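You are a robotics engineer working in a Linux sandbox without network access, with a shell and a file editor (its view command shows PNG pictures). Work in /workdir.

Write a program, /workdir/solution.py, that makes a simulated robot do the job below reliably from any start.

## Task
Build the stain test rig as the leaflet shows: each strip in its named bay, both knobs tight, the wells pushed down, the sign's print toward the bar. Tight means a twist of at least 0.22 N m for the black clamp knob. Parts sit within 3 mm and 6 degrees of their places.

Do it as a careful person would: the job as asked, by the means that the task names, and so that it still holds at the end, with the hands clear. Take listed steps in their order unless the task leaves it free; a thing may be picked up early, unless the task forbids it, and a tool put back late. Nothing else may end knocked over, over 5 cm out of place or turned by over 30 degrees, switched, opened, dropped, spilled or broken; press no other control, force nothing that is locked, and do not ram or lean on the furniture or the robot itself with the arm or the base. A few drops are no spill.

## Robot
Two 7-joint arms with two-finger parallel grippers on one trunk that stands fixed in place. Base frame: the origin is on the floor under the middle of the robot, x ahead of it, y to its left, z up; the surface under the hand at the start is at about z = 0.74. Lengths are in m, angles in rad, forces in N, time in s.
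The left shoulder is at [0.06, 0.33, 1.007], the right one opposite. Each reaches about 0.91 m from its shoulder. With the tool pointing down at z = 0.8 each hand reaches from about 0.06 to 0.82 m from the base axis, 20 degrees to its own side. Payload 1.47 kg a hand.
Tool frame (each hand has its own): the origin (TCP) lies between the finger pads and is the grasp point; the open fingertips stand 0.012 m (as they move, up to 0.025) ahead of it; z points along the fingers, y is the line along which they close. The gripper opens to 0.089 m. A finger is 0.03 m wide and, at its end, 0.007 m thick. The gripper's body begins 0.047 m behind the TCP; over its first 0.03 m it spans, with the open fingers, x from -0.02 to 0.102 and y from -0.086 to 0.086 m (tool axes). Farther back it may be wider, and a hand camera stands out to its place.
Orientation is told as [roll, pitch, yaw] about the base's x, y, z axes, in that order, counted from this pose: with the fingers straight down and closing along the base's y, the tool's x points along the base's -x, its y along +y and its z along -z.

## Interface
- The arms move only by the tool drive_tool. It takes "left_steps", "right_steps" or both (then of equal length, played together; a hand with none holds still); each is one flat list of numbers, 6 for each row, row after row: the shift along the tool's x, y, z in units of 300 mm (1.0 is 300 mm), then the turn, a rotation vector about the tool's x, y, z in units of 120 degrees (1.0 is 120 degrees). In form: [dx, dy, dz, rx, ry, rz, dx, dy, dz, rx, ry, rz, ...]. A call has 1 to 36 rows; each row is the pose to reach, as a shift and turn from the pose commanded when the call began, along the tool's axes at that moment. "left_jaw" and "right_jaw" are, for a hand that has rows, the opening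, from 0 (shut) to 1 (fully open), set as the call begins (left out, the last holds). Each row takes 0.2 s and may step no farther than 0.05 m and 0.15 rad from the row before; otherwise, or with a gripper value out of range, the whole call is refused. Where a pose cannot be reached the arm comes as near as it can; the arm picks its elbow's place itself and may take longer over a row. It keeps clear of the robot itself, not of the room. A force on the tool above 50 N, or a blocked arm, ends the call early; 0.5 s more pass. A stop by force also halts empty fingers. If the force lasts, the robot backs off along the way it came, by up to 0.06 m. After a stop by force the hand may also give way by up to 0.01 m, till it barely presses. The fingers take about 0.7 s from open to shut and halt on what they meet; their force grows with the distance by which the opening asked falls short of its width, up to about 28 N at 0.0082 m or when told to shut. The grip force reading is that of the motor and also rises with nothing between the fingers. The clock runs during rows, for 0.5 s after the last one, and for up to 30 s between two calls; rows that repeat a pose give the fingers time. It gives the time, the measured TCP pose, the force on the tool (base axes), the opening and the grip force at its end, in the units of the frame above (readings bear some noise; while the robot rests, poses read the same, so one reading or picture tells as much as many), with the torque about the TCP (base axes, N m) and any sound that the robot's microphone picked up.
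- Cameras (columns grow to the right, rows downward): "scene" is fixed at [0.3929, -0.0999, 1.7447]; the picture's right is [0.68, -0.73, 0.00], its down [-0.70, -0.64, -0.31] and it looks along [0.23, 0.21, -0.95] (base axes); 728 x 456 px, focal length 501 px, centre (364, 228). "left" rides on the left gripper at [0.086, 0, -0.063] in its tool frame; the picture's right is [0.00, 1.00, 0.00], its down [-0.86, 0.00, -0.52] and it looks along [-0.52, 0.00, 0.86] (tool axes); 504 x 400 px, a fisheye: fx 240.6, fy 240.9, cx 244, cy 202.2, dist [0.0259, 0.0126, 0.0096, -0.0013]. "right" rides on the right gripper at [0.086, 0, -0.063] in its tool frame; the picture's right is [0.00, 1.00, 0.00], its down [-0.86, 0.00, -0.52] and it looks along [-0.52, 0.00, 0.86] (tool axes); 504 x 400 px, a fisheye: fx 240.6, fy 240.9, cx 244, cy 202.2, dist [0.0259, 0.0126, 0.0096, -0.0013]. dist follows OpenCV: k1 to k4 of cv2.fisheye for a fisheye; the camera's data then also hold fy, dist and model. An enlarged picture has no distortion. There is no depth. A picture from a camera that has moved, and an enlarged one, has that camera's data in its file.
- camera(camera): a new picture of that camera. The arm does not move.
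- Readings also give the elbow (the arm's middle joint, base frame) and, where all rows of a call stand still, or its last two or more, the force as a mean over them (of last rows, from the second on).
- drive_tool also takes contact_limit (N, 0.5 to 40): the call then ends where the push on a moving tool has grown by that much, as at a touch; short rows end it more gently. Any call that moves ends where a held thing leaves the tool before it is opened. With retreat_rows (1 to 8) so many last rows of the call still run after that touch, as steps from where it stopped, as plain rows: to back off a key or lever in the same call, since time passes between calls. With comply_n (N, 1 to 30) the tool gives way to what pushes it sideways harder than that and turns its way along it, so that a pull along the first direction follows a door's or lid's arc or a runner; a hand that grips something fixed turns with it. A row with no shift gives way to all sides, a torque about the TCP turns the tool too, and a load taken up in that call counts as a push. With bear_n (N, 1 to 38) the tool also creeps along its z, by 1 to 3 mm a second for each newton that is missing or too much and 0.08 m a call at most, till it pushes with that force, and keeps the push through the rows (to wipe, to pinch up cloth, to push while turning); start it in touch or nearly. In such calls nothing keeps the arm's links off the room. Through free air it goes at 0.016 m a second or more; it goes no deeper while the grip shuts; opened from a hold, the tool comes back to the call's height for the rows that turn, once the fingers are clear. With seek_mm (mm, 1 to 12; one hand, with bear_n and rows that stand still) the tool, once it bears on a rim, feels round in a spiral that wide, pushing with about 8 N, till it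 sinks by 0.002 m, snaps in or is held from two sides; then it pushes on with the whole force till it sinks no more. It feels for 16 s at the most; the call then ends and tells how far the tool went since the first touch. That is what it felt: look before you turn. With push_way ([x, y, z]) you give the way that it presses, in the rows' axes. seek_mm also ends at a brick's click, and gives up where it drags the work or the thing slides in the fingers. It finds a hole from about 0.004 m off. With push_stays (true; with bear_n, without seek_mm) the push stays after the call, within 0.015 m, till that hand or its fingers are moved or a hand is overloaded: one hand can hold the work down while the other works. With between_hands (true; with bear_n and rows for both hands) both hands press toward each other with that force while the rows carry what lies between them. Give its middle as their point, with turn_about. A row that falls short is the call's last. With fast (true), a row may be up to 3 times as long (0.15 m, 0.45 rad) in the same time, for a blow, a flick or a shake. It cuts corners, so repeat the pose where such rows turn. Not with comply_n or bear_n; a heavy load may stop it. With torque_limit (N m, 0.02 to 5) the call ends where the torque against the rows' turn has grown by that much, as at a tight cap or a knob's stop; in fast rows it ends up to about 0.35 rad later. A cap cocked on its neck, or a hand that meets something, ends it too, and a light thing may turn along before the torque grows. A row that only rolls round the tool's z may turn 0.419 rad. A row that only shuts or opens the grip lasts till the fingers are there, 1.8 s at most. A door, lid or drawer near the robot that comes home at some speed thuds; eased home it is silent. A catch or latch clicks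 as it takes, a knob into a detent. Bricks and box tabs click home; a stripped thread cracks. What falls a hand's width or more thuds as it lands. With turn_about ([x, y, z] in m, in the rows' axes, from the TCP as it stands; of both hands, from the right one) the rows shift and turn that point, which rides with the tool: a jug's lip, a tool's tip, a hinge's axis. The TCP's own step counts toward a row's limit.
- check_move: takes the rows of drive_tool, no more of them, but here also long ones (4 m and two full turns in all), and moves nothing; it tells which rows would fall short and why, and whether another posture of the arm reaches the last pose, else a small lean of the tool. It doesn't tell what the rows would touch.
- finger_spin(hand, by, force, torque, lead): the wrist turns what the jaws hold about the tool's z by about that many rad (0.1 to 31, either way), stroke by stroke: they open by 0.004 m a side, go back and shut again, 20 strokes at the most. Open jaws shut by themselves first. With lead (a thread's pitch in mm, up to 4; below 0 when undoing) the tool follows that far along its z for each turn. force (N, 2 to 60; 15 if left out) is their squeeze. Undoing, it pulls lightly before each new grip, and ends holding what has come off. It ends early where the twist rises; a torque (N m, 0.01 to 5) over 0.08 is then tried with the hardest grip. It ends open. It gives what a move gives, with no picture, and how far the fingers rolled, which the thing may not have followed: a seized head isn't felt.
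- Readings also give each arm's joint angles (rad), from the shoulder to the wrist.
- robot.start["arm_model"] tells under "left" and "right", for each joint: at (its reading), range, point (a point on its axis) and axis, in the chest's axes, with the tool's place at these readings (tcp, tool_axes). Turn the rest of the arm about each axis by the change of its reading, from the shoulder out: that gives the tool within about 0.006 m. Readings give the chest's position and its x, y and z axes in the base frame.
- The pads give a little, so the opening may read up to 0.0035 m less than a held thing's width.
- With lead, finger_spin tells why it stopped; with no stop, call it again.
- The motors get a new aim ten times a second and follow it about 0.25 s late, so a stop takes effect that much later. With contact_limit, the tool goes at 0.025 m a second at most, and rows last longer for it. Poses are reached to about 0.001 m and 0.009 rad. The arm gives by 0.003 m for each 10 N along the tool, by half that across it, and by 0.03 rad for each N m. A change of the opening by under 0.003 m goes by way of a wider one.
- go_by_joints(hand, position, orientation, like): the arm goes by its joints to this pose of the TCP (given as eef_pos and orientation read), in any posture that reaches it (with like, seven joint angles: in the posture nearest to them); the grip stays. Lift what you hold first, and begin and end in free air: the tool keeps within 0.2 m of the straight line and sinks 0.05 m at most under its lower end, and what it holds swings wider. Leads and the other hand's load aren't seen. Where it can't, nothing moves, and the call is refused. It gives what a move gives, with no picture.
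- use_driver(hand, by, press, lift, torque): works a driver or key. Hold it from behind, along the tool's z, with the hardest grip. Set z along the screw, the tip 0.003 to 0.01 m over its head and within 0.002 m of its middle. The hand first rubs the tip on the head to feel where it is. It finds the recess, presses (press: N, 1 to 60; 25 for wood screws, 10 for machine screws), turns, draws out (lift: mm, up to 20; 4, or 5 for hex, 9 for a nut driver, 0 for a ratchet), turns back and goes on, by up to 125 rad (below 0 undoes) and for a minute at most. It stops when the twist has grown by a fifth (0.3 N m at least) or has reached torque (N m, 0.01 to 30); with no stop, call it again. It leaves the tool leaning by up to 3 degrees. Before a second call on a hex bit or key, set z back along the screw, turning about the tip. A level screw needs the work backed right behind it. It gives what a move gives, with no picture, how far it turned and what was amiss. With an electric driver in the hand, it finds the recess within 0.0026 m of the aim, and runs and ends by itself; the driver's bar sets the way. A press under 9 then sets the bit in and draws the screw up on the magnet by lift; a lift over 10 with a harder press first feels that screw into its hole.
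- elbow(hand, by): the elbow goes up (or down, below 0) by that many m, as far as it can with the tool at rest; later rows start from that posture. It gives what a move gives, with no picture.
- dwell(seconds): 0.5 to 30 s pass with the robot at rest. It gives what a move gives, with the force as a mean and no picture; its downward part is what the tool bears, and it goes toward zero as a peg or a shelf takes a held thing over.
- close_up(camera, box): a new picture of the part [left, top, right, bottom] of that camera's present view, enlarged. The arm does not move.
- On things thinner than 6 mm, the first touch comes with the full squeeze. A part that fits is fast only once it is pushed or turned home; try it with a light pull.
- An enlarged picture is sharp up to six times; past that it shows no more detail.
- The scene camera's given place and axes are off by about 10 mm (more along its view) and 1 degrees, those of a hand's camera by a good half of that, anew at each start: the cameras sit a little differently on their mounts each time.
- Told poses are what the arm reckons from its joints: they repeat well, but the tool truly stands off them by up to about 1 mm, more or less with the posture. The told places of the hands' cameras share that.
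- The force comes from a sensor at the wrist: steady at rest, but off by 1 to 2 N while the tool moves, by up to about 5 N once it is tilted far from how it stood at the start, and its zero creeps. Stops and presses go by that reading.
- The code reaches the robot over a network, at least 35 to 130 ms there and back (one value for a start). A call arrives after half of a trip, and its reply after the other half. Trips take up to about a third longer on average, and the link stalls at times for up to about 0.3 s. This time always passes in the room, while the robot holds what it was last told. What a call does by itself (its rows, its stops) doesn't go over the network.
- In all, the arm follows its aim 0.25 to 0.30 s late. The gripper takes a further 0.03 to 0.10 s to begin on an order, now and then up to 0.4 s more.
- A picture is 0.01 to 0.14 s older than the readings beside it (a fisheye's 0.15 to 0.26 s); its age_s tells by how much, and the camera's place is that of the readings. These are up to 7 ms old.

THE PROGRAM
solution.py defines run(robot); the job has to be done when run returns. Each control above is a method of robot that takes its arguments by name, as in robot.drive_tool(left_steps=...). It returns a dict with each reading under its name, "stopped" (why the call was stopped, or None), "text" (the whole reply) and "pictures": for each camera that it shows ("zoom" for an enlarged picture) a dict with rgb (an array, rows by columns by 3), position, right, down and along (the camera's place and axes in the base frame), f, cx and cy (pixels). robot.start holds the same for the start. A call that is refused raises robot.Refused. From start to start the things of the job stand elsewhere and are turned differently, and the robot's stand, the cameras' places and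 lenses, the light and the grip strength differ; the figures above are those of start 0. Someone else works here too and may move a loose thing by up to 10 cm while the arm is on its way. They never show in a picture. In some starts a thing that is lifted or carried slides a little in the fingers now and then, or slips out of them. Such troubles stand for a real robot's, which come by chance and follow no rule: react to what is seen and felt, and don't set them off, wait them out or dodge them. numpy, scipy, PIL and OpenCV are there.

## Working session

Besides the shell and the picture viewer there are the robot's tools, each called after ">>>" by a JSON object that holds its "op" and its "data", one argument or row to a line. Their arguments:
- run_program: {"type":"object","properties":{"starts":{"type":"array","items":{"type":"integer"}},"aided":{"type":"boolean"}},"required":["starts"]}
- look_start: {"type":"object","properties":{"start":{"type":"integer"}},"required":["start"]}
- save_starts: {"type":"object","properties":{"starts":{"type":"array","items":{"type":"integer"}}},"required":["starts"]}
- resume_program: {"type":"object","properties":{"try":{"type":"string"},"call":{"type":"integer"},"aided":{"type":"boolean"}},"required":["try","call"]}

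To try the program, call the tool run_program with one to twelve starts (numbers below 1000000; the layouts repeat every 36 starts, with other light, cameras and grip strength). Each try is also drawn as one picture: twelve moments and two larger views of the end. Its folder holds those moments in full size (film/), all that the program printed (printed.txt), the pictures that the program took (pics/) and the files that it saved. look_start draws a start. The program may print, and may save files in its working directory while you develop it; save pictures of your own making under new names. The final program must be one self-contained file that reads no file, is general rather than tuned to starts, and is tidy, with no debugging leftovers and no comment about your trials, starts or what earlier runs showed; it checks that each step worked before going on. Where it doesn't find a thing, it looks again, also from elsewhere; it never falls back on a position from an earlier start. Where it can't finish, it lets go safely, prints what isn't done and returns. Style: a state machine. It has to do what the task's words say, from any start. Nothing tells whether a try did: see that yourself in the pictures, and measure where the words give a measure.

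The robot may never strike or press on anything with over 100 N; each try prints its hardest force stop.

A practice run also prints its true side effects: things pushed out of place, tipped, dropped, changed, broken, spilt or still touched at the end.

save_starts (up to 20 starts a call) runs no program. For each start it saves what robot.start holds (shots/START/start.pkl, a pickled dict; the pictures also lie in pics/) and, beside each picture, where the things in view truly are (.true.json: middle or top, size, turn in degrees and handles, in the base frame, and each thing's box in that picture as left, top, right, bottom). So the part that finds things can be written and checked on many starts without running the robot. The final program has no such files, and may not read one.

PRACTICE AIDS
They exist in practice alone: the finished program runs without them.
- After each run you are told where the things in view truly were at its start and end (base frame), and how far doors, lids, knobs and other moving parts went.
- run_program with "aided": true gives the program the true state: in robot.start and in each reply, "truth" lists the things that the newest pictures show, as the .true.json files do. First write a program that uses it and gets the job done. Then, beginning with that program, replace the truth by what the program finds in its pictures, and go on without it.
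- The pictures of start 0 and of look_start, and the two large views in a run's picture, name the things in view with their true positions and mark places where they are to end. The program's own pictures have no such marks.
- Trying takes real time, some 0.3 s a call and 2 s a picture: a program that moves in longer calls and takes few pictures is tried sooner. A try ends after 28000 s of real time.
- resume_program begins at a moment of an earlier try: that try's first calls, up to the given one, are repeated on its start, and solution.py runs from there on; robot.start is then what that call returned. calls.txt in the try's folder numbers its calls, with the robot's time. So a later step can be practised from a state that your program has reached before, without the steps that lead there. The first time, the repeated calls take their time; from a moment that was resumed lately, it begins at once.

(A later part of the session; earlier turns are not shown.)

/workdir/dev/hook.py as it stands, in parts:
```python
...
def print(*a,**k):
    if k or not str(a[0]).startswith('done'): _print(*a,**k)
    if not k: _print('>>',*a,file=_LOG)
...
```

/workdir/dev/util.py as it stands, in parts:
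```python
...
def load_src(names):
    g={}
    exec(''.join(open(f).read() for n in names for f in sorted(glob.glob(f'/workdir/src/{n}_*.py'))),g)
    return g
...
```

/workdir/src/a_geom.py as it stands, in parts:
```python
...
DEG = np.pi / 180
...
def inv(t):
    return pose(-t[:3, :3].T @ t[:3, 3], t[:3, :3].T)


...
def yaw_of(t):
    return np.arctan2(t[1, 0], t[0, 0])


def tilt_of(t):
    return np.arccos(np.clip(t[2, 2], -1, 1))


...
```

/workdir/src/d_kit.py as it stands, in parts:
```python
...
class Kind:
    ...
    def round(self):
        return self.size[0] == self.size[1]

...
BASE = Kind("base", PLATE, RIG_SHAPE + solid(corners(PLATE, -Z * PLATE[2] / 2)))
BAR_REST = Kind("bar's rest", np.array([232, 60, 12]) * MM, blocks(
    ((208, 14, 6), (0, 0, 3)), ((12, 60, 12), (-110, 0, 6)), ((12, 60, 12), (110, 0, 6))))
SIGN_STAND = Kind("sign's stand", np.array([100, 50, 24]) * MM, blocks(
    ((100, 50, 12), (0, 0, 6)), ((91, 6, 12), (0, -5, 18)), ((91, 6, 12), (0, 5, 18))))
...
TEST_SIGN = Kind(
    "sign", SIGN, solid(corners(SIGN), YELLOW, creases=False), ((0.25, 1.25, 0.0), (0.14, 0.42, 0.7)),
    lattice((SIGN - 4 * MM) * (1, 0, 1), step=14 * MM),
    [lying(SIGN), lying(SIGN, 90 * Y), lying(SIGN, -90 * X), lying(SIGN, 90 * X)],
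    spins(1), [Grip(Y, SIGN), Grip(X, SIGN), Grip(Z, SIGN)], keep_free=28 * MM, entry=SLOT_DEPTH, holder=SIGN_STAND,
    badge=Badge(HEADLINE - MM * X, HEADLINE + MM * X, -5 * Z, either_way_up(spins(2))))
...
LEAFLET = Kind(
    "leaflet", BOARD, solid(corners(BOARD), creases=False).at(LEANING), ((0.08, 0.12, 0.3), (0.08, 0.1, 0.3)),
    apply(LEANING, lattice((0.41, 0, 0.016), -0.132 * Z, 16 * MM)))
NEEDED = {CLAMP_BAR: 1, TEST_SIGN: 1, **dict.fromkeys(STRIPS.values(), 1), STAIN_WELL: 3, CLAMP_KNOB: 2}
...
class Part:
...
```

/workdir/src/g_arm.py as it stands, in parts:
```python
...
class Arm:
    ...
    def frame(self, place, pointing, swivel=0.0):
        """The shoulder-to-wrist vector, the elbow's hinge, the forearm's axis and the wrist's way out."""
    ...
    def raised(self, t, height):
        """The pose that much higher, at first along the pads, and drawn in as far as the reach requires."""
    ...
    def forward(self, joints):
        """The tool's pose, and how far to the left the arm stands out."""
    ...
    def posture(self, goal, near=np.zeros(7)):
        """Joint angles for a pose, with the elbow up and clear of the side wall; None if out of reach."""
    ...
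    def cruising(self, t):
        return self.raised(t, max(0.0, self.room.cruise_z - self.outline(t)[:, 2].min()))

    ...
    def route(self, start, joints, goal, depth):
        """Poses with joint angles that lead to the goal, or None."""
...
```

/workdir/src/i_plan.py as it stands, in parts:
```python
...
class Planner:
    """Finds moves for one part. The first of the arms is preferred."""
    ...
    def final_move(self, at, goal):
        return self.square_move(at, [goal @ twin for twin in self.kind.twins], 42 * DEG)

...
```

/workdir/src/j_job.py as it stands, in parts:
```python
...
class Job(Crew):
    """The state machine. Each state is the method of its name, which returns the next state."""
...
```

```bash
cd /workdir && cat > dev/k2.py <<'EOF'
from util import *
O=pickle.load(open('runs/018_start8/out.pkl','rb'))
W=lambda t:t[:3,3]-.2468*t[:3,2]
for i,(h,t,q,now,res,why) in enumerate(O):
    if res!='ok': print(i,h[0],t[:3,3].round(2),'w',W(t).round(2),q.round(1),'from',now.round(1),res[:26],'|',why.replace('\n',' ')[-150:])
ok=[o for o in O if o[4]=='ok']
print('nearest ok wrists',sorted((round(float(np.hypot(*W(o[1])[:2])),2),W(o[1]).round(2).tolist()) for o in ok)[:8])
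print('q6 high',sorted((o[2][5:].round(1).tolist() for o in ok),reverse=True)[:16])
print('q4 high',sorted((o[2][3].round(2).tolist() for o in ok),reverse=True)[:8])
print('posture diff',sorted((np.abs(o[2]-o[3]).max().round(2).tolist() for o in ok),reverse=True)[:10])
EOF
python dev/k2.py
```

```text
3 l [0.58 0.1  0.9 ] w [0.56 0.2  1.12] [ 0.3  0.3 -0.   2.   0.6  0.8 -2.6] from [ 0.8  0.4 -0.   2.  -2.2  0.8 -2.6] the left arm has no clear  | 
27 l [ 0.59 -0.09  0.9 ] w [ 0.49 -0.02  1.12] [ 0.7  0.5  0.   1.8 -0.   0.4 -1.9] from [0.2 0.6 0.  1.7 1.6 0.9 2.1] the left arm has no clear  | 
28 l [0.44 0.35 0.9 ] w [0.29 0.2  1.04] [ 0.3 -0.3 -0.   2.8 -1.5  0.8 -0.1] from [0.2 0.6 0.  1.7 1.6 0.9 2.1] the left arm has no clear  | 
32 l [0.59 0.05 0.9 ] w [0.65 0.27 0.99] [ 0.1  0.7 -0.   1.6  1.2  1.4  2.7] from [ 1.1  0.6  0.   1.8 -1.7  1.   1.2] the left arm has no clear  | 
51 l [0.52 0.34 0.9 ] w [0.3 0.4 1. ] [-0.1 -0.2 -0.   2.7  2.5  0.6  2.5] from [ 0.9 -0.2  0.   2.6 -1.1  0.8  0.4] the left arm has no clear  | 
65 l [0.48 0.16 0.93] w [0.3  0.32 1.  ] [ 0.2 -0.2 -0.   2.8  2.4  0.8  0.6] from [ 0.8  0.2  0.   2.  -0.6  1.   2.2] the left arm has no clear  | 
91 l [0.46 0.29 0.9 ] w [0.33 0.4  1.07] [-0.  -0.3  0.   2.8  1.4  0.5 -2.4] from [ 1.  -0.4  0.   2.7 -1.   0.9  1.6] the left arm has no clear  | 
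141 r [0.38 0.08 0.9 ] w [0.33 0.16 1.13] [ 1.1  0.4  0.   1.8 -0.4  1.3 -0.2] from [ 0.6  0.5  0.1  1.7  0.3  1.6 -2.5] go_by_joints was refused:  | every row is in reach
154 r [ 0.39 -0.33  0.9 ] w [ 0.31 -0.46  1.1 ] [-0.3 -0.5  0.   2.8  0.9  0.9  0.1] from [ 1.   0.2  0.   2.3 -1.   1.4 -2. ] the right arm has no clear | 
187 r [0.4  0.05 0.9 ] w [0.31 0.2  1.08] [ 1.1  0.5 -0.   1.6 -0.6  1.5 -1.7] from [ 0.5  1.1 -0.1  0.6  0.5  1.7  2.6] go_by_joints was refused:  |  0.051 m and 0.471 rad; no clear posture reaches the last pose from here; it does with the tool turned by [0.244, 0.0, 0.122] rad about the base axes)
200 r [0.54 0.09 0.9 ] w [0.43 0.25 1.06] [ 1.   0.9 -0.   1.  -0.8  1.6  0.9] from [-0.2 -0.1 -0.   2.4  0.4  0.9  2.3] go_by_joints was refused:  | 0.101 m and 0.698 rad; no clear posture reaches the last pose from here; it does with the tool turned by [0.227, 0.105, 0.07] rad about the base axes)
206 r [0.41 0.07 0.9 ] w [0.46 0.23 1.08] [ 1.   1.1 -0.   0.6 -0.2  2.1 -0.9] from [ 0.2  0.7 -0.   1.2 -0.2  1.4  0.8] go_by_joints was refused:  | every row is in reach
218 r [ 0.65 -0.19  0.93] w [ 0.46 -0.32  1.  ] [0.1 0.2 0.  2.2 2.4 0.7 0.9] from [ 1.3  0.4  0.   1.9 -0.8  1.6  1.3] the right arm has no clear | 
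nearest ok wrists [(0.14, [0.11, 0.09, 0.98]), (0.16, [0.16, 0.05, 1.08]), (0.19, [0.17, 0.07, 1.02]), (0.21, [0.16, 0.12, 1.11]), (0.22, [0.21, -0.06, 1.09]), (0.23, [0.2, 0.11, 1.08]), (0.23, [0.23, 0.05, 1.07]), (0.25, [0.18, 0.17, 1.02])]
q6 high [[2.6, 0.9], [2.6, -0.7], [2.5, 2.6], [2.5, 2.0], [2.5, 1.8], [2.5, 1.6], [2.5, 1.6], [2.5, 1.4], [2.4, 2.7], [2.4, 1.7], [2.4, 1.2], [2.4, 0.0], [2.4, -0.4], [2.4, -0.9], [2.4, -2.3], [2.3, 2.3]]
q4 high [2.9, 2.85, 2.83, 2.83, 2.74, 2.7, 2.7, 2.68]
posture diff [0.29, 0.18, 0.17, 0.17, 0.14, 0.14, 0.13, 0.13, 0.12, 0.11]
```

```bash
cd /workdir && cat > dev/world.py <<'EOF'
from util import *
import types,time
g=load_src('abcdefghij'); globals().update({k:v for k,v in g.items() if k not in('grid','__name__','__builtins__')})
K={k.name:k for k in [*NEEDED,BASE,LEAFLET,BAR_REST,SIGN_STAND]}
def job_at(D,call,name=None):
    j=Job(types.SimpleNamespace(start=D['start']))
    S=[s for s in D['states'] if s[1]<=call]
    while name and S[-1][0]!=name: S.pop()
    d=S[-1][3]; room=j.room
    room.wall_y=d['wall']; room.fixtures={K[n]:Part(K[n],p) for n,p in d['fixtures']}
    room.parts=[Part(K[n],*p) for n,*p in d['parts']]
    m=[s[3]['maps'] for s in S if s[3]['maps'] is not None][-1]
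    room.table,room.bare,room.clutter=np.unpackbits(m)[:3*room.bare.size].reshape(3,*room.bare.shape).astype(bool)
    j.arms.sort(key=lambda a:a.side!=d['side'])
    j.step=j.steps[d['step']]; j.part=None if d['part'] is None else room.parts[d['part']]
    return j
def P(t): return '%s%d/%d'%(t[:3,3].round(3),yaw_of(t)/DEG,tilt_of(t)/DEG)
EOF
cat > dev/k3.py <<'EOF'
from world import *
D=pickle.load(open('runs/017_start6/log.pkl','rb')); j=job_at(D,351)
m=Planner(j.arms,j.room,j.part).final_move(j.part.pose,j.goal); a=m.arm
for t in (m.start@m.hold,m.end@m.hold):
    t=a.raised(t,.08); print(t[:3,3],t[:3,3]-.2468*t[:3,2],a.frame(t[:3,3],t[:3,2])[0]+a.shoulder,a.posture(t))
O=pickle.load(open('runs/018_start8/out.pkl','rb')); A={a.side:a for a in j.arms}
print(sorted([(round(float(np.hypot(*w[:2])),2),w.round(2).tolist()) for w in [A[o[0]].frame(o[1][:3,3],o[1][:3,2])[0]+A[o[0]].shoulder for o in O if o[4]=='ok']])[:8])
print(D['start']['arm_model']['left']['range'])
EOF
python dev/k3.py
```

```text
[0.4907 0.2378 0.8653] [0.3987 0.0727 1.0239] [0.3694 0.1291 1.0656] [ 0.5757  0.1567 -0.      2.3236 -1.052   1.0752  2.3644]
[0.4723 0.0849 0.8929] [0.3173 0.0526 1.0822] [0.3182 0.1274 1.0957] [ 0.665  -0.0294 -0.      2.4489 -1.1753  0.5568 -1.2904]
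[(0.12, [0.11, 0.05, 1.04]), (0.19, [0.18, 0.05, 1.12]), (0.2, [0.17, 0.12, 1.08]), (0.21, [0.17, 0.12, 1.1]), (0.22, [0.13, 0.18, 1.07]), (0.22, [0.22, 0.01, 1.11]), (0.24, [0.21, 0.11, 1.08]), (0.25, [0.2, 0.15, 1.1])]
[[-3.05433, 3.05433], [-2.02458, 2.05949], [-3.05433, 3.05433], [-0.05236, 3.15905], [-3.05433, 3.05433], [-1.65806, 3.10669], [-3.05433, 3.05433]]
```

```bash
cd /workdir && cat > dev/k3.py <<'EOF'
from world import *
D=pickle.load(open('runs/017_start6/log.pkl','rb')); j=job_at(D,351)
m=Planner(j.arms,j.room,j.part).final_move(j.part.pose,j.goal); a=m.arm
a.load=Part(TEST_SIGN,inv(m.hold)); a.link.readings['left_grip_width']=.003
s=a.cruising(m.start@m.hold); q=a.posture(s); e=a.cruising(m.end@m.hold); print(s[:3,3],q)
for t,q2 in a.route(s,q,e,1) or a.route(s,q,e,2):
    print(t[:3,3],q2,[a.forward(q+(q2-q)*u)[0][:3,3].round(3).tolist() for u in (.25,.5,.75)]); q=q2
print([ (s[0],s[1],s[3]['side'],s[3]['tool'][:3,3]) for s in D['states'] if 285<s[1]<312])
EOF
python dev/k3.py; ls runs/017_start6/film | head -20
```

```text
[0.4907 0.2378 0.8834] [ 0.5801  0.1146 -0.      2.3205 -1.0289  1.1004  2.3221]
[0.4723 0.0849 0.8961] [ 0.6662 -0.0371  0.      2.4487 -1.1637  0.5604 -1.3031] [[0.494, 0.201, 0.882], [0.492, 0.163, 0.884], [0.485, 0.124, 0.888]]
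[('check', 289, 'right', array([0.5659, 0.0301, 0.8868])), ('choose', 291, 'right', array([0.5659, 0.0301, 0.8868])), ('approach', 291, 'right', array([0.5659, 0.0301, 0.8868])), ('examine', 297, 'left', array([0.6122, 0.2883, 0.8822])), ('choose', 309, 'left', array([0.6112, 0.2878, 0.8815])), ('approach', 309, 'left', array([0.6112, 0.2878, 0.8815]))]
00_0s.png
01_38s.png
02_92s.png
03_130s.png
04_186s.png
05_402s.png
06_657s.png
07_997s.png
08_1171s.png
09_1376s.png
10_1695s.png
11_1925s.png
```

```bash
cd /workdir && ls && wc -l src/*.py && cat mk.sh && ls dev runs 2>/dev/null
```

```text
dev
last.sh
mk.sh
pics
runs
shots
solution.py
src
src_v1
start0
view
   89 src/a_geom.py
  135 src/b_view.py
  100 src/c_shape.py
  199 src/d_kit.py
  154 src/e_fit.py
  118 src/f_find.py
  161 src/f_gfall.py
  359 src/g_arm.py
  148 src/h_room.py
  187 src/i_plan.py
  474 src/j_job.py
 2124 total
#!/bin/bash
# ./mk.sh [extra files]: build solution.py
cd /workdir; cat src/[a-z]_*.py "$@" > solution.py; python -c "
import runpy; runpy.run_path('solution.py')"; rm -f trace.txt
dev:
arm0.py
data.py
drops.py
ed.py
f1.py
fix006.pkl
hook.py
k2.py
k3.py
kin0.py
m1.pkl
m1.py
m10.py
m11.py
m2.py
m3.py
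m4.py
m5.py
m6.py
m7.py
m8.py
m9.py
meas.py
mont.py
p1.py
p2.py
rlib.py
state2.pkl
sum.py
tab.py
util.py
v1.py
v2.py
v3.py
v4.py
v5.py
v6.py
v7.py
world.py
x1.py
x10.py
x11.py
x2.py
x3.py
x4.py
x5.py
x6.py
x7.py
x8.py
x9.py
xlib.py

runs:
003_start1
004_start2
005_start2
006_start0
006_start1
006_start15
006_start3
007_start2
008_start2
009_start2
010_start2
011_start0
011_start1
011_start2
011_start3
012_start1
013_start1
014_start10
014_start11
014_start4
014_start5
014_start6
014_start7
014_start8
014_start9
015_start0
015_start1
015_start2
016_start2
017_start10
017_start11
017_start4
017_start5
017_start6
017_start7
017_start8
017_start9
018_start8
```

```bash
cd /workdir && cat src/a_geom.py src/b_view.py src/c_shape.py src/d_kit.py
```

```text
import itertools
from dataclasses import dataclass, field
from enum import Enum, auto
from functools import cache, cached_property

import cv2
import numpy as np
from scipy import ndimage
from scipy.optimize import least_squares
from scipy.spatial import ConvexHull
from scipy.spatial.transform import Rotation

# ------------------------------------------------------------------ geometry
# A pose is a 4 x 4 matrix. Lengths are in m, angles in rad.

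MM = 1e-3
DEG = np.pi / 180
X, Y, Z = np.eye(3)
TOOL_DOWN = np.diag([-1.0, 1.0, -1.0])


def unit(v):
    v = np.asarray(v, float)
    return v / np.maximum(np.linalg.norm(v, axis=-1, keepdims=True), 1e-12)


def wrap(angle, period=2 * np.pi):
    return (angle + period / 2) % period - period / 2


def rot(vector):
    return cv2.Rodrigues(np.asarray(vector, float))[0]


def rotvec(matrix):
    return Rotation.from_matrix(matrix[:3, :3]).as_rotvec()


def pose(place=(0, 0, 0), axes=None):
    out = np.eye(4)
    out[:3, 3] = place
    if axes is not None:
        out[:3, :3] = axes
    return out


def shift(x=0.0, y=0.0, z=0.0):
    return pose((x, y, z))


def turn(vector):
    return pose(axes=rot(vector))


def level(x, y, z, yaw=0.0):
    return pose((x, y, z), rot(Z * yaw))


def twist(six):
    return pose(six[:3], rot(six[3:]))


def inv(t):
    return pose(-t[:3, :3].T @ t[:3, 3], t[:3, :3].T)


def apply(t, points):
    return np.asarray(points, float) @ t[:3, :3].T + t[:3, 3]


def yaw_of(t):
    return np.arctan2(t[1, 0], t[0, 0])


def tilt_of(t):
    return np.arccos(np.clip(t[2, 2], -1, 1))


def apart(a, b):
    """Level distance between two poses."""
    return np.linalg.norm(a[:2, 3] - b[:2, 3])


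def flat_grid(low, high, step, z):
    """Level points, indexed by x and then y."""
    x, y = np.meshgrid(np.arange(low[0], high[0], step), np.arange(low[1], high[1], step), indexing="ij")
    return np.stack([x, y, np.full_like(x, z)], -1)


# ------------------------------------------------------------------ pictures

@dataclass
class Mount:
    """How a camera truly sits, counted from its told pose."""
    fix: np.ndarray = field(default_factory=pose)
    calibrated: bool = False


class View:
    """A picture with its lens, its camera's pose and the solids of the hand in front of it."""

    def __init__(self, picture, mount=None, hand=()):
        self.rgb = np.ascontiguousarray(picture["rgb"])
        self.size = np.array(self.rgb.shape[1::-1])
        self.focal = np.array([picture["f"], picture.get("fy", picture["f"])])
        self.centre = np.array([picture["cx"], picture["cy"]]) - 0.5
        self.dist = picture["dist"] if picture.get("model") == "fisheye" else None
        u, _, vt = np.linalg.svd(np.column_stack([picture[k] for k in ("right", "down", "along")]))
        self.told = pose(picture["position"], u @ vt)
        self.mount = mount or Mount()
        self.hand = list(hand)
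        self.likenesses = {}

    @property
    def pose(self):
        return self.told @ self.mount.fix

    @property
    def eye(self):
        return self.pose[:3, 3]

    def lens(self, q):
        """Pixels of points given in the camera's frame."""
        if self.dist is None:
            return q[..., :2] / np.maximum(q[..., 2:], 1e-4) * self.focal + self.centre
        r = np.maximum(np.hypot(q[..., 0], q[..., 1]), 1e-9)
        a = np.minimum(np.arctan2(r, q[..., 2]), 1.6)
        k, s = self.dist, a * a
        bent = a * (1 + s * (k[0] + s * (k[1] + s * (k[2] + s * k[3]))))
        return q[..., :2] * (bent / r)[..., None] * self.focal + self.centre

    def project(self, points):
        return self.lens(apply(inv(self.pose), points))

    def holds(self, pixels, border=2):
        inside = (pixels > border).all(-1) & (pixels < self.size - 1 - border).all(-1)
        if self.dist is not None:
            inside &= np.linalg.norm(pixels - self.centre, axis=-1) < 1.12 * self.focal[0] - border
        return inside

    def shows(self, points, solids=()):
        return self.holds(self.project(points)) & ~hidden(self.eye, points, self.hand + list(solids))

    def colours(self, pixels):
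        """Colours at a two-dimensional array of pixels."""
        at = np.clip(pixels, -10, 10000).astype(np.float32)
        return cv2.remap(self.rgb.astype(np.float32), at[..., 0], at[..., 1], cv2.INTER_LINEAR,
                         borderMode=cv2.BORDER_REPLICATE)

    def colours_at(self, points, solids=()):
        """Colours of those of the points that the picture shows."""
        points = points[self.shows(points, solids)]
        return self.colours(self.project(points)[None])[0] if len(points) else np.zeros((0, 3))

    @cached_property
    def clear(self):
        """For each pixel of a fisheye picture, whether it looks past the hand."""
        angles = np.linspace(0, 1.6, 100)
        radii = self.lens(np.outer(np.sin(angles), X) + np.outer(np.cos(angles), Z))[:, 0] - self.centre[0]
        pixels = np.stack(np.meshgrid(*(np.arange(1.5, n, 4) for n in self.size)), -1)
        out = pixels - self.centre
        angle = np.interp(np.linalg.norm(out, axis=-1), radii, angles)[..., None]
        rays = np.concatenate([unit(out) * np.sin(angle), np.cos(angle)], -1)
        clear = self.holds(pixels) & ~hidden(self.eye, apply(self.pose, 0.3 * rays), self.hand)
        return cv2.resize(clear.astype(np.float32), self.size.tolist(), interpolation=cv2.INTER_NEAREST)

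    @cached_property
    def tint(self):
        """The picture's colours, counted from the table's, which shades off slowly from its commonest."""
        ground = flat_grid((0.25, self.eye[1] - 0.4), (0.8, self.eye[1] + 0.4), 15 * MM, TABLE_Z)
        seen = tints(self.colours_at(ground.reshape(-1, 3)))
        alike = np.array([resemblance(seen, (t, (0.03, 0.03, 0.2))) for t in seen[::5]])
        common = np.average(seen, 0, alike[np.argmax(alike.sum(1))])
        tint = (tints(cv2.GaussianBlur(self.rgb.astype(np.float32), (0, 0), 0.7)) - common).astype(np.float32)
        small = cv2.resize(tint, None, fx=0.25, fy=0.25, interpolation=cv2.INTER_AREA)
        shade = np.zeros_like(small)
        for _ in range(12):
            weight = resemblance(small, (shade, (0.025, 0.03, 0.12)))[..., None] ** 2
            shade = (ndimage.gaussian_filter(weight * small, (5, 5, 0))
                     / (ndimage.gaussian_filter(weight, (5, 5, 0)) + 0.02))
            shade = np.minimum(shade, (0.2, 0.25, 0.2))
        return tint - cv2.resize(shade.astype(np.float32), self.size.tolist())

    def likeness(self, colour):
        if colour not in self.likenesses:
            self.likenesses[colour] = resemblance(self.tint, colour)
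        return self.likenesses[colour]


def tints(rgb):
    """Redness, yellowness and brightness, on a scale on which the light only adds to them."""
    red, green, blue = np.moveaxis(np.log(rgb + 4.0), -1, 0)
    return np.stack([red - green, green - blue, green], -1)


def resemblance(tint, colour):
    """From 0 to 1. A colour is a tint and how far each of its three numbers may vary."""
    return 1 / (1 + (((tint - colour[0]) / colour[1]) ** 2).sum(-1) ** 2 / 4)


def likeness(views, colour, points):
    """How like a colour the points look, as a mean over the views, of which near ones count most."""
    total, weight = 0.0, 0.02
    for view in views:
        local = apply(inv(view.pose), points).astype(np.float32)
        column, row = np.moveaxis(np.clip(np.rint(view.lens(local)).astype(int), 0, view.size - 1), -1, 0)
        share = view.clear[row, column] / (1 + ((local ** 2).sum(-1) / 0.14) ** 4)
        total, weight = total + share * view.likeness(colour)[row, column], weight + share
    return total / weight


def hidden(eye, points, solids):
    """Which points lie behind or in one of the convex solids, each given by its planes."""
    out = np.zeros(points.shape[:-1], bool)
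    for planes in solids:
        near = planes[:, :3] @ eye + planes[:, 3] + 0.2 * MM
        far = points @ planes[:, :3].T + planes[:, 3] + 0.2 * MM
        cross = near / np.where(near == far, 1e-12, near - far)
        enter = np.where(near > far, cross, 0).max(-1)
        leave = np.where(near < far, cross, 1).min(-1)
        out |= np.maximum(enter, 0) < np.minimum(leave, 1)
    return out


# ------------------------------------------------------------------ shapes

# A tone is the way in which the colour changes from a body to what lies behind it.
ANY = (0.0, 0.0, 0.0)
DARK = (0.58, 0.58, 0.58)
RED = (-0.7, 0.6, 0.4)
YELLOW = (-0.35, -0.35, 0.87)


class Shape:
    """Edges to look for in pictures, and convex solids that hide what is behind them.

    An edge is five vectors: its two ends, the normals of its two faces, and its tone.
    """

    def __init__(self, edges=(), solids=(), creases=True):
        self.edges = np.array(edges, float).reshape(-1, 5, 3)
        self.solids = list(solids)
        self.creases = np.broadcast_to(creases, len(self.edges))

    def __add__(self, other):
        return Shape(np.concatenate([self.edges, other.edges]), self.solids + other.solids,
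                     np.concatenate([self.creases, other.creases]))

    def at(self, t):
        edges = self.edges.copy()
        edges[:, :2] = apply(t, edges[:, :2])
        edges[:, 2:4] = edges[:, 2:4] @ t[:3, :3].T
        return Shape(edges, [planes @ inv(t) for planes in self.solids], self.creases)

    def blank(self):
        return Shape(solids=self.solids)

    def skin(self, step):
        """Points all over the solids, about that far apart."""
        ends = self.edges[:, :2].reshape(-1, 3)
        points = [np.linspace(a, b, int(np.linalg.norm(b - a) / step) + 2) for a, b in self.edges[:, :2]]
        grid = lattice(np.ptp(ends, axis=0), (ends.min(0) + ends.max(0)) / 2, step, inside=True)
        for planes in self.solids:
            depth = -(grid @ planes[:, :3].T + planes[:, 3]).max(1)
            points.append(grid[(depth > -0.1 * MM) & (depth < 0.7 * step)])
        points = np.vstack(points)
        return points[np.unique(np.rint(points / (0.7 * step)), axis=0, return_index=True)[1]]

    def outline(self, eye, count):
        """About `count` edge points that face the eye, with directions, outward ways and tones."""
        facing = np.einsum("nfk,nk->nf", self.edges[:, 2:4], unit(eye - self.edges[:, 0]))
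        sharp = (self.edges[:, 2] * self.edges[:, 3]).sum(1) < 0.8
        rim = (facing[:, 0] > 0) != (facing[:, 1] > 0)
        keep = rim | (self.creases & sharp & (facing.min(1) > 0.08))
        edges, rim = self.edges[keep], rim[keep]
        way = edges[:, 1] - edges[:, 0]
        ends = np.r_[0, np.cumsum(np.linalg.norm(way, axis=1))]
        along = np.interp((np.arange(count) + 0.5) / count * ends[-1], ends, np.arange(len(ends)))
        i = along.astype(int)
        return (edges[i, 0] + way[i] * (along - i)[:, None], unit(way[i]),
                unit(edges[i, 2] + edges[i, 3]), edges[i, 4] * rim[i, None])


def solid(vertices, tone=ANY, creases=True):
    vertices = np.asarray(vertices, float)
    hull = ConvexHull(vertices)
    normals = hull.equations[:, :3]
    edges = [(*vertices[np.delete(corners, k)], normals[i], normals[j], tone)
             for i, (corners, others) in enumerate(zip(hull.simplices, hull.neighbors))
             for k, j in enumerate(others) if j > i and normals[i] @ normals[j] < 0.99999]
    return Shape(edges, [np.unique(hull.equations.round(7), axis=0)], creases)


def corners(size, middle=(0, 0, 0)):
    return np.array(list(itertools.product((-0.5, 0.5), repeat=3))) * size + middle


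def ring(radius, z=0.0, count=40):
    a = np.arange(count) * 2 * np.pi / count
    return np.column_stack([radius * np.cos(a), radius * np.sin(a), np.full(count, z)])


def lathe(profile, tone=ANY, count=40):
    return solid(np.vstack([ring(r, z, count) for r, z in profile]), tone)


def bore(radius, z):
    """The mouth of a round hole in a face at height z, which looks away from z = 0."""
    a = ring(radius, z)
    return Shape([(p, q, Z * np.sign(z), -unit((p + q) * (1, 1, 0)), ANY)
                  for p, q in zip(a, np.roll(a, 1, 0))])


def together(shapes):
    return sum(shapes, Shape())


def lattice(size, middle=(0, 0, 0), step=5 * MM, inside=False):
    """Points on the faces of a box, or all through it."""
    axes = [np.linspace(-0.5, 0.5, int(np.ceil(s / step)) + 1) for s in size]
    grid = np.stack(np.meshgrid(*axes), -1).reshape(-1, 3)
    return grid[(np.abs(grid).max(1) > 0.499) | inside] * size + middle


# ------------------------------------------------------------------ the kit
# Each part's frame is at its middle. The rig's is in the middle of its plate's top face, with
# x along the row of bays and y from the labels to the sign's slot.

TABLE_Z = 0.74
WORK_LOW, WORK_HIGH = (0.15, -0.8), (1.05, 0.8)     # corners of the area in which parts are sought
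PLATE = np.array([330, 160, 15]) * MM
STRIP = np.array([50, 90, 25]) * MM
BAR = np.array([320, 46, 10]) * MM
KNOB = np.array([36, 36, 22]) * MM
WELL = np.array([30, 30, 36]) * MM
SIGN = np.array([80, 3, 60]) * MM
BOARD = np.array([420, 3, 290]) * MM
BOARD_LEAN = 23.4 * DEG
HOLDER_HEIGHT = 12 * MM         # the bar's rest and the sign's stand
ROW_Y, SLOT_Y, SLOT_DEPTH = -5 * MM, 68 * MM, 11 * MM
BAY_X = {"plastic": -76 * MM, "pine": 0.0, "composite": 76 * MM}
STUD_X, STUD_TOP = (-140 * MM, 140 * MM), 51 * MM
THREAD_PITCH = 1.25 * MM


def rig_shape():
    def fence(inner, start, end):
        section = ((0, 0), (5, 0), (5, 5.6), (2.5, 5.6), (0, 3.5))
        return np.array([(a, inner + u, z) for a in (start, end) for u, z in section]) * MM

    fences = [fence(46, -25, 25) * (1, s, 1) for s in (-1, 1)]
    fences += [fence(26, 29, 45)[:, [1, 0, 2]] * (r, s, 1) for r in (-1, 1) for s in (-1, 1)]
    bay = together(solid(f, DARK, creases=False) for f in fences)
    slot = solid(corners((91 * MM, 16 * MM, SLOT_DEPTH), (0, SLOT_Y, SLOT_DEPTH / 2)), DARK, False)
    stud = (lathe(np.array([(9, 0), (9, 25)]) * MM, count=20)
            + lathe(np.array([(3.95, 25), (3.95, 49.2), (3, 51)]) * MM, count=20))
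    return (slot + together(bay.at(shift(x, ROW_Y)) for x in BAY_X.values())
            + together(stud.at(shift(x, ROW_Y)) for x in STUD_X))


def bar_shape():
    holes = [(x, 15.5 * MM) for x in BAY_X.values()] + [(x, 4.7 * MM) for x in STUD_X]
    return solid(corners(BAR), RED) + together(bore(r, BAR[2] / 2).at(shift(x)) for x, r in holes)


def blocks(*boxes):
    """A shape of boxes, each given by its size and middle in mm."""
    return together(solid(corners(size, middle) * MM) for size, middle in boxes)


@dataclass(eq=False)
class Grip:
    """A line along which the fingers can close on a part, and the box of it that their pads can touch."""
    line: np.ndarray
    patch: np.ndarray
    centre: tuple = (0.0, 0.0, 0.0)

    @property
    def width(self):
        return self.patch @ self.line


@dataclass(eq=False)
class Badge:
    """What tells a part's sides apart: at many of these points a tone is stronger than just beside."""
    points: np.ndarray
    beside: np.ndarray
    tone: np.ndarray
    lookalikes: list            # the ways round that give about the same outline


@dataclass(eq=False)
class Kind:
    """What is known of a kind of part."""
    name: str
    size: np.ndarray
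    shape: Shape
    colour: tuple = None
    marks: np.ndarray = None    # points that have that colour
    rests: list = None          # how it can lie on a level face at z = 0, the handiest first
    twins: list = None          # the turns that leave it as it was
    grips: list = None          # the usual one first
    keep_free: float = 0.0      # the fingers stay this far above its foot
    entry: float = 0.0          # it meets the rig this far above its place
    holder: "Kind" = None       # what it is laid out on
    badge: Badge = None

    @property
    def round(self):
        return self.size[0] == self.size[1]

    @property
    def laid_out(self):
        return shift(z=HOLDER_HEIGHT if self.holder else 0.0) @ self.rests[0]

    @property
    def levers(self):
        """How far it reaches out from each of its axes."""
        return np.array([max(np.delete(self.size, k)) / 2 for k in range(3)])

    @property
    def any_side_colour(self):
        """Its colour in whatever light a side of it may catch."""
        return self.colour[0], tuple(1.7 * np.array(self.colour[1]))

    @cached_property
    def skin(self):
        return self.shape.skin(12 * MM if self.size.max() > 0.4 else 5 * MM)


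def spins(count):
    return [turn(Z * 2 * np.pi * k / count) for k in range(count)]


def either_way_up(twins):
    return twins + [t @ turn(X * np.pi) for t in twins]


def lying(size, tip=(0, 0, 0)):
    """A box of that size tipped by so many degrees, on a level face at z = 0."""
    tipped = turn(np.multiply(tip, DEG))
    return shift(z=-apply(tipped, corners(size))[:, 2].min()) @ tipped


def strip_kind(name, colour):
    return Kind(f"{name} strip", STRIP, solid(corners(STRIP - 0.6 * MM)), colour,
                lattice(STRIP - 4 * MM, step=18 * MM),
                [lying(STRIP), lying(STRIP, TOPPLE * Y), lying(STRIP, 90 * X), lying(STRIP, 90 * Y)],
                either_way_up(spins(2)), [Grip(X, STRIP), Grip(Z, STRIP)], keep_free=8 * MM, entry=6 * MM)


TOPPLE = 50                     # degrees from flat at which a part that is let go falls flat
RIG_SHAPE = rig_shape()
BASE = Kind("base", PLATE, RIG_SHAPE + solid(corners(PLATE, -Z * PLATE[2] / 2)))
BAR_REST = Kind("bar's rest", np.array([232, 60, 12]) * MM, blocks(
    ((208, 14, 6), (0, 0, 3)), ((12, 60, 12), (-110, 0, 6)), ((12, 60, 12), (110, 0, 6))))
SIGN_STAND = Kind("sign's stand", np.array([100, 50, 24]) * MM, blocks(
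    ((100, 50, 12), (0, 0, 6)), ((91, 6, 12), (0, -5, 18)), ((91, 6, 12), (0, 5, 18))))
TABLE_COLOUR = ((0, 0, -0.1), (0.06, 0.07, 0.3))
STRIPS = {"plastic": strip_kind("plastic", ((0.11, 0.15, -0.15), (0.065, 0.075, 0.5))),
          "pine": strip_kind("pine", ((0.26, 0.47, 0.1), (0.1, 0.17, 0.4))),
          "composite": strip_kind("composite", ((0.4, 0.45, -0.85), (0.16, 0.22, 0.5)))}
CLAMP_BAR = Kind(
    "clamp bar", BAR, bar_shape(), ((1.0, 0.33, -0.9), (0.42, 0.3, 0.8)),
    np.array([(side * x, y, 3) for side in (-1, 1) for x in (21, 55, 97, 125, 150, 157)
              for y in (-20, -5, 5, 20)]) * MM,
    [lying(BAR), lying(BAR, TOPPLE * X), lying(BAR, 90 * X)],
    either_way_up(spins(2)), [Grip(Y, BAR), Grip(Z, BAR)], keep_free=2 * MM, entry=26 * MM, holder=BAR_REST)
CLAMP_KNOB = Kind(
    "knob", KNOB,
    (lathe([(18 * MM, -3 * MM), (18 * MM, 11 * MM)], DARK, 12).at(turn(Z * 15 * DEG))
     + lathe([(9.6 * MM, -11 * MM), (9.6 * MM, -3 * MM)], count=20)
     + bore(4.2 * MM, 11 * MM) + bore(4.2 * MM, -11 * MM)),
    ((0.05, 0.04, -0.95), (0.15, 0.2, 0.43)), np.vstack([ring(15 * MM, z, 12) for z in (0, 9 * MM)]),
    [lying(KNOB), lying(KNOB - 1.2 * MM, 90 * X), lying(KNOB, 180 * X)],
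    spins(12), [Grip(X, np.array([34.8, 9, 14]) * MM, 4 * MM * Z), Grip(Z, np.array([16, 16, 22]) * MM)],
    keep_free=5 * MM, entry=16 * MM,
    badge=Badge(np.vstack([ring(7 * MM, -11 * MM, 12), ring(9.6 * MM, -8 * MM, 12)]),
                np.vstack([ring(15 * MM, -3 * MM, 12), ring(18 * MM, 4 * MM, 12)]), 0.6 * Y,
                [pose(), shift(z=8 * MM) @ turn(X * np.pi)]))
STAIN_WELL = Kind(
    "well", WELL,
    lathe([(15 * MM, -18 * MM), (15 * MM, 18 * MM)]) + bore(12 * MM, 18 * MM) + bore(12 * MM, -18 * MM),
    ((0.05, 0.06, 0.58), (0.08, 0.1, 0.3)), ring(13.5 * MM, 17.5 * MM, 20), [lying(WELL), lying(WELL, 90 * X)],
    either_way_up(spins(12)), [Grip(X, np.array([30, 6, 36]) * MM), Grip(Z, np.array([22, 22, 36]) * MM)],
    keep_free=16 * MM, entry=10 * MM)
HEADLINE = lattice((58, 0, 8), (0, -1.5, 18), 2) * MM
TEST_SIGN = Kind(
    "sign", SIGN, solid(corners(SIGN), YELLOW, creases=False), ((0.25, 1.25, 0.0), (0.14, 0.42, 0.7)),
    lattice((SIGN - 4 * MM) * (1, 0, 1), step=14 * MM),
    [lying(SIGN), lying(SIGN, 90 * Y), lying(SIGN, -90 * X), lying(SIGN, 90 * X)],
    spins(1), [Grip(Y, SIGN), Grip(X, SIGN), Grip(Z, SIGN)], keep_free=28 * MM, entry=SLOT_DEPTH, holder=SIGN_STAND,
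    badge=Badge(HEADLINE - MM * X, HEADLINE + MM * X, -5 * Z, either_way_up(spins(2))))
LEANING = turn(-X * BOARD_LEAN) @ shift(z=BOARD[2] / 2)
LEAFLET = Kind(
    "leaflet", BOARD, solid(corners(BOARD), creases=False).at(LEANING), ((0.08, 0.12, 0.3), (0.08, 0.1, 0.3)),
    apply(LEANING, lattice((0.41, 0, 0.016), -0.132 * Z, 16 * MM)))
NEEDED = {CLAMP_BAR: 1, TEST_SIGN: 1, **dict.fromkeys(STRIPS.values(), 1), STAIN_WELL: 3, CLAMP_KNOB: 2}


@dataclass(eq=False)
class Part:
    kind: Kind
    pose: np.ndarray
    built_in: bool = False
    sure: bool = True           # false until a part that was only glimpsed is seen from close by

    @property
    def shape(self):
        return self.kind.shape.at(self.pose)

    @property
    def skin(self):
        return apply(self.pose, self.kind.skin)


def in_place(kind, at, goal, distance=2.5 * MM, angle=5 * DEG):
    """Whether a part is at its goal, whichever of its like sides it shows."""
    errors = [inv(goal) @ at @ twin for twin in kind.twins]
    turned = min(tilt_of(error) if kind.round else np.linalg.norm(rotvec(error)) for error in errors)
    return np.linalg.norm((at - goal)[:3, 3]) < distance and turned < angle
```

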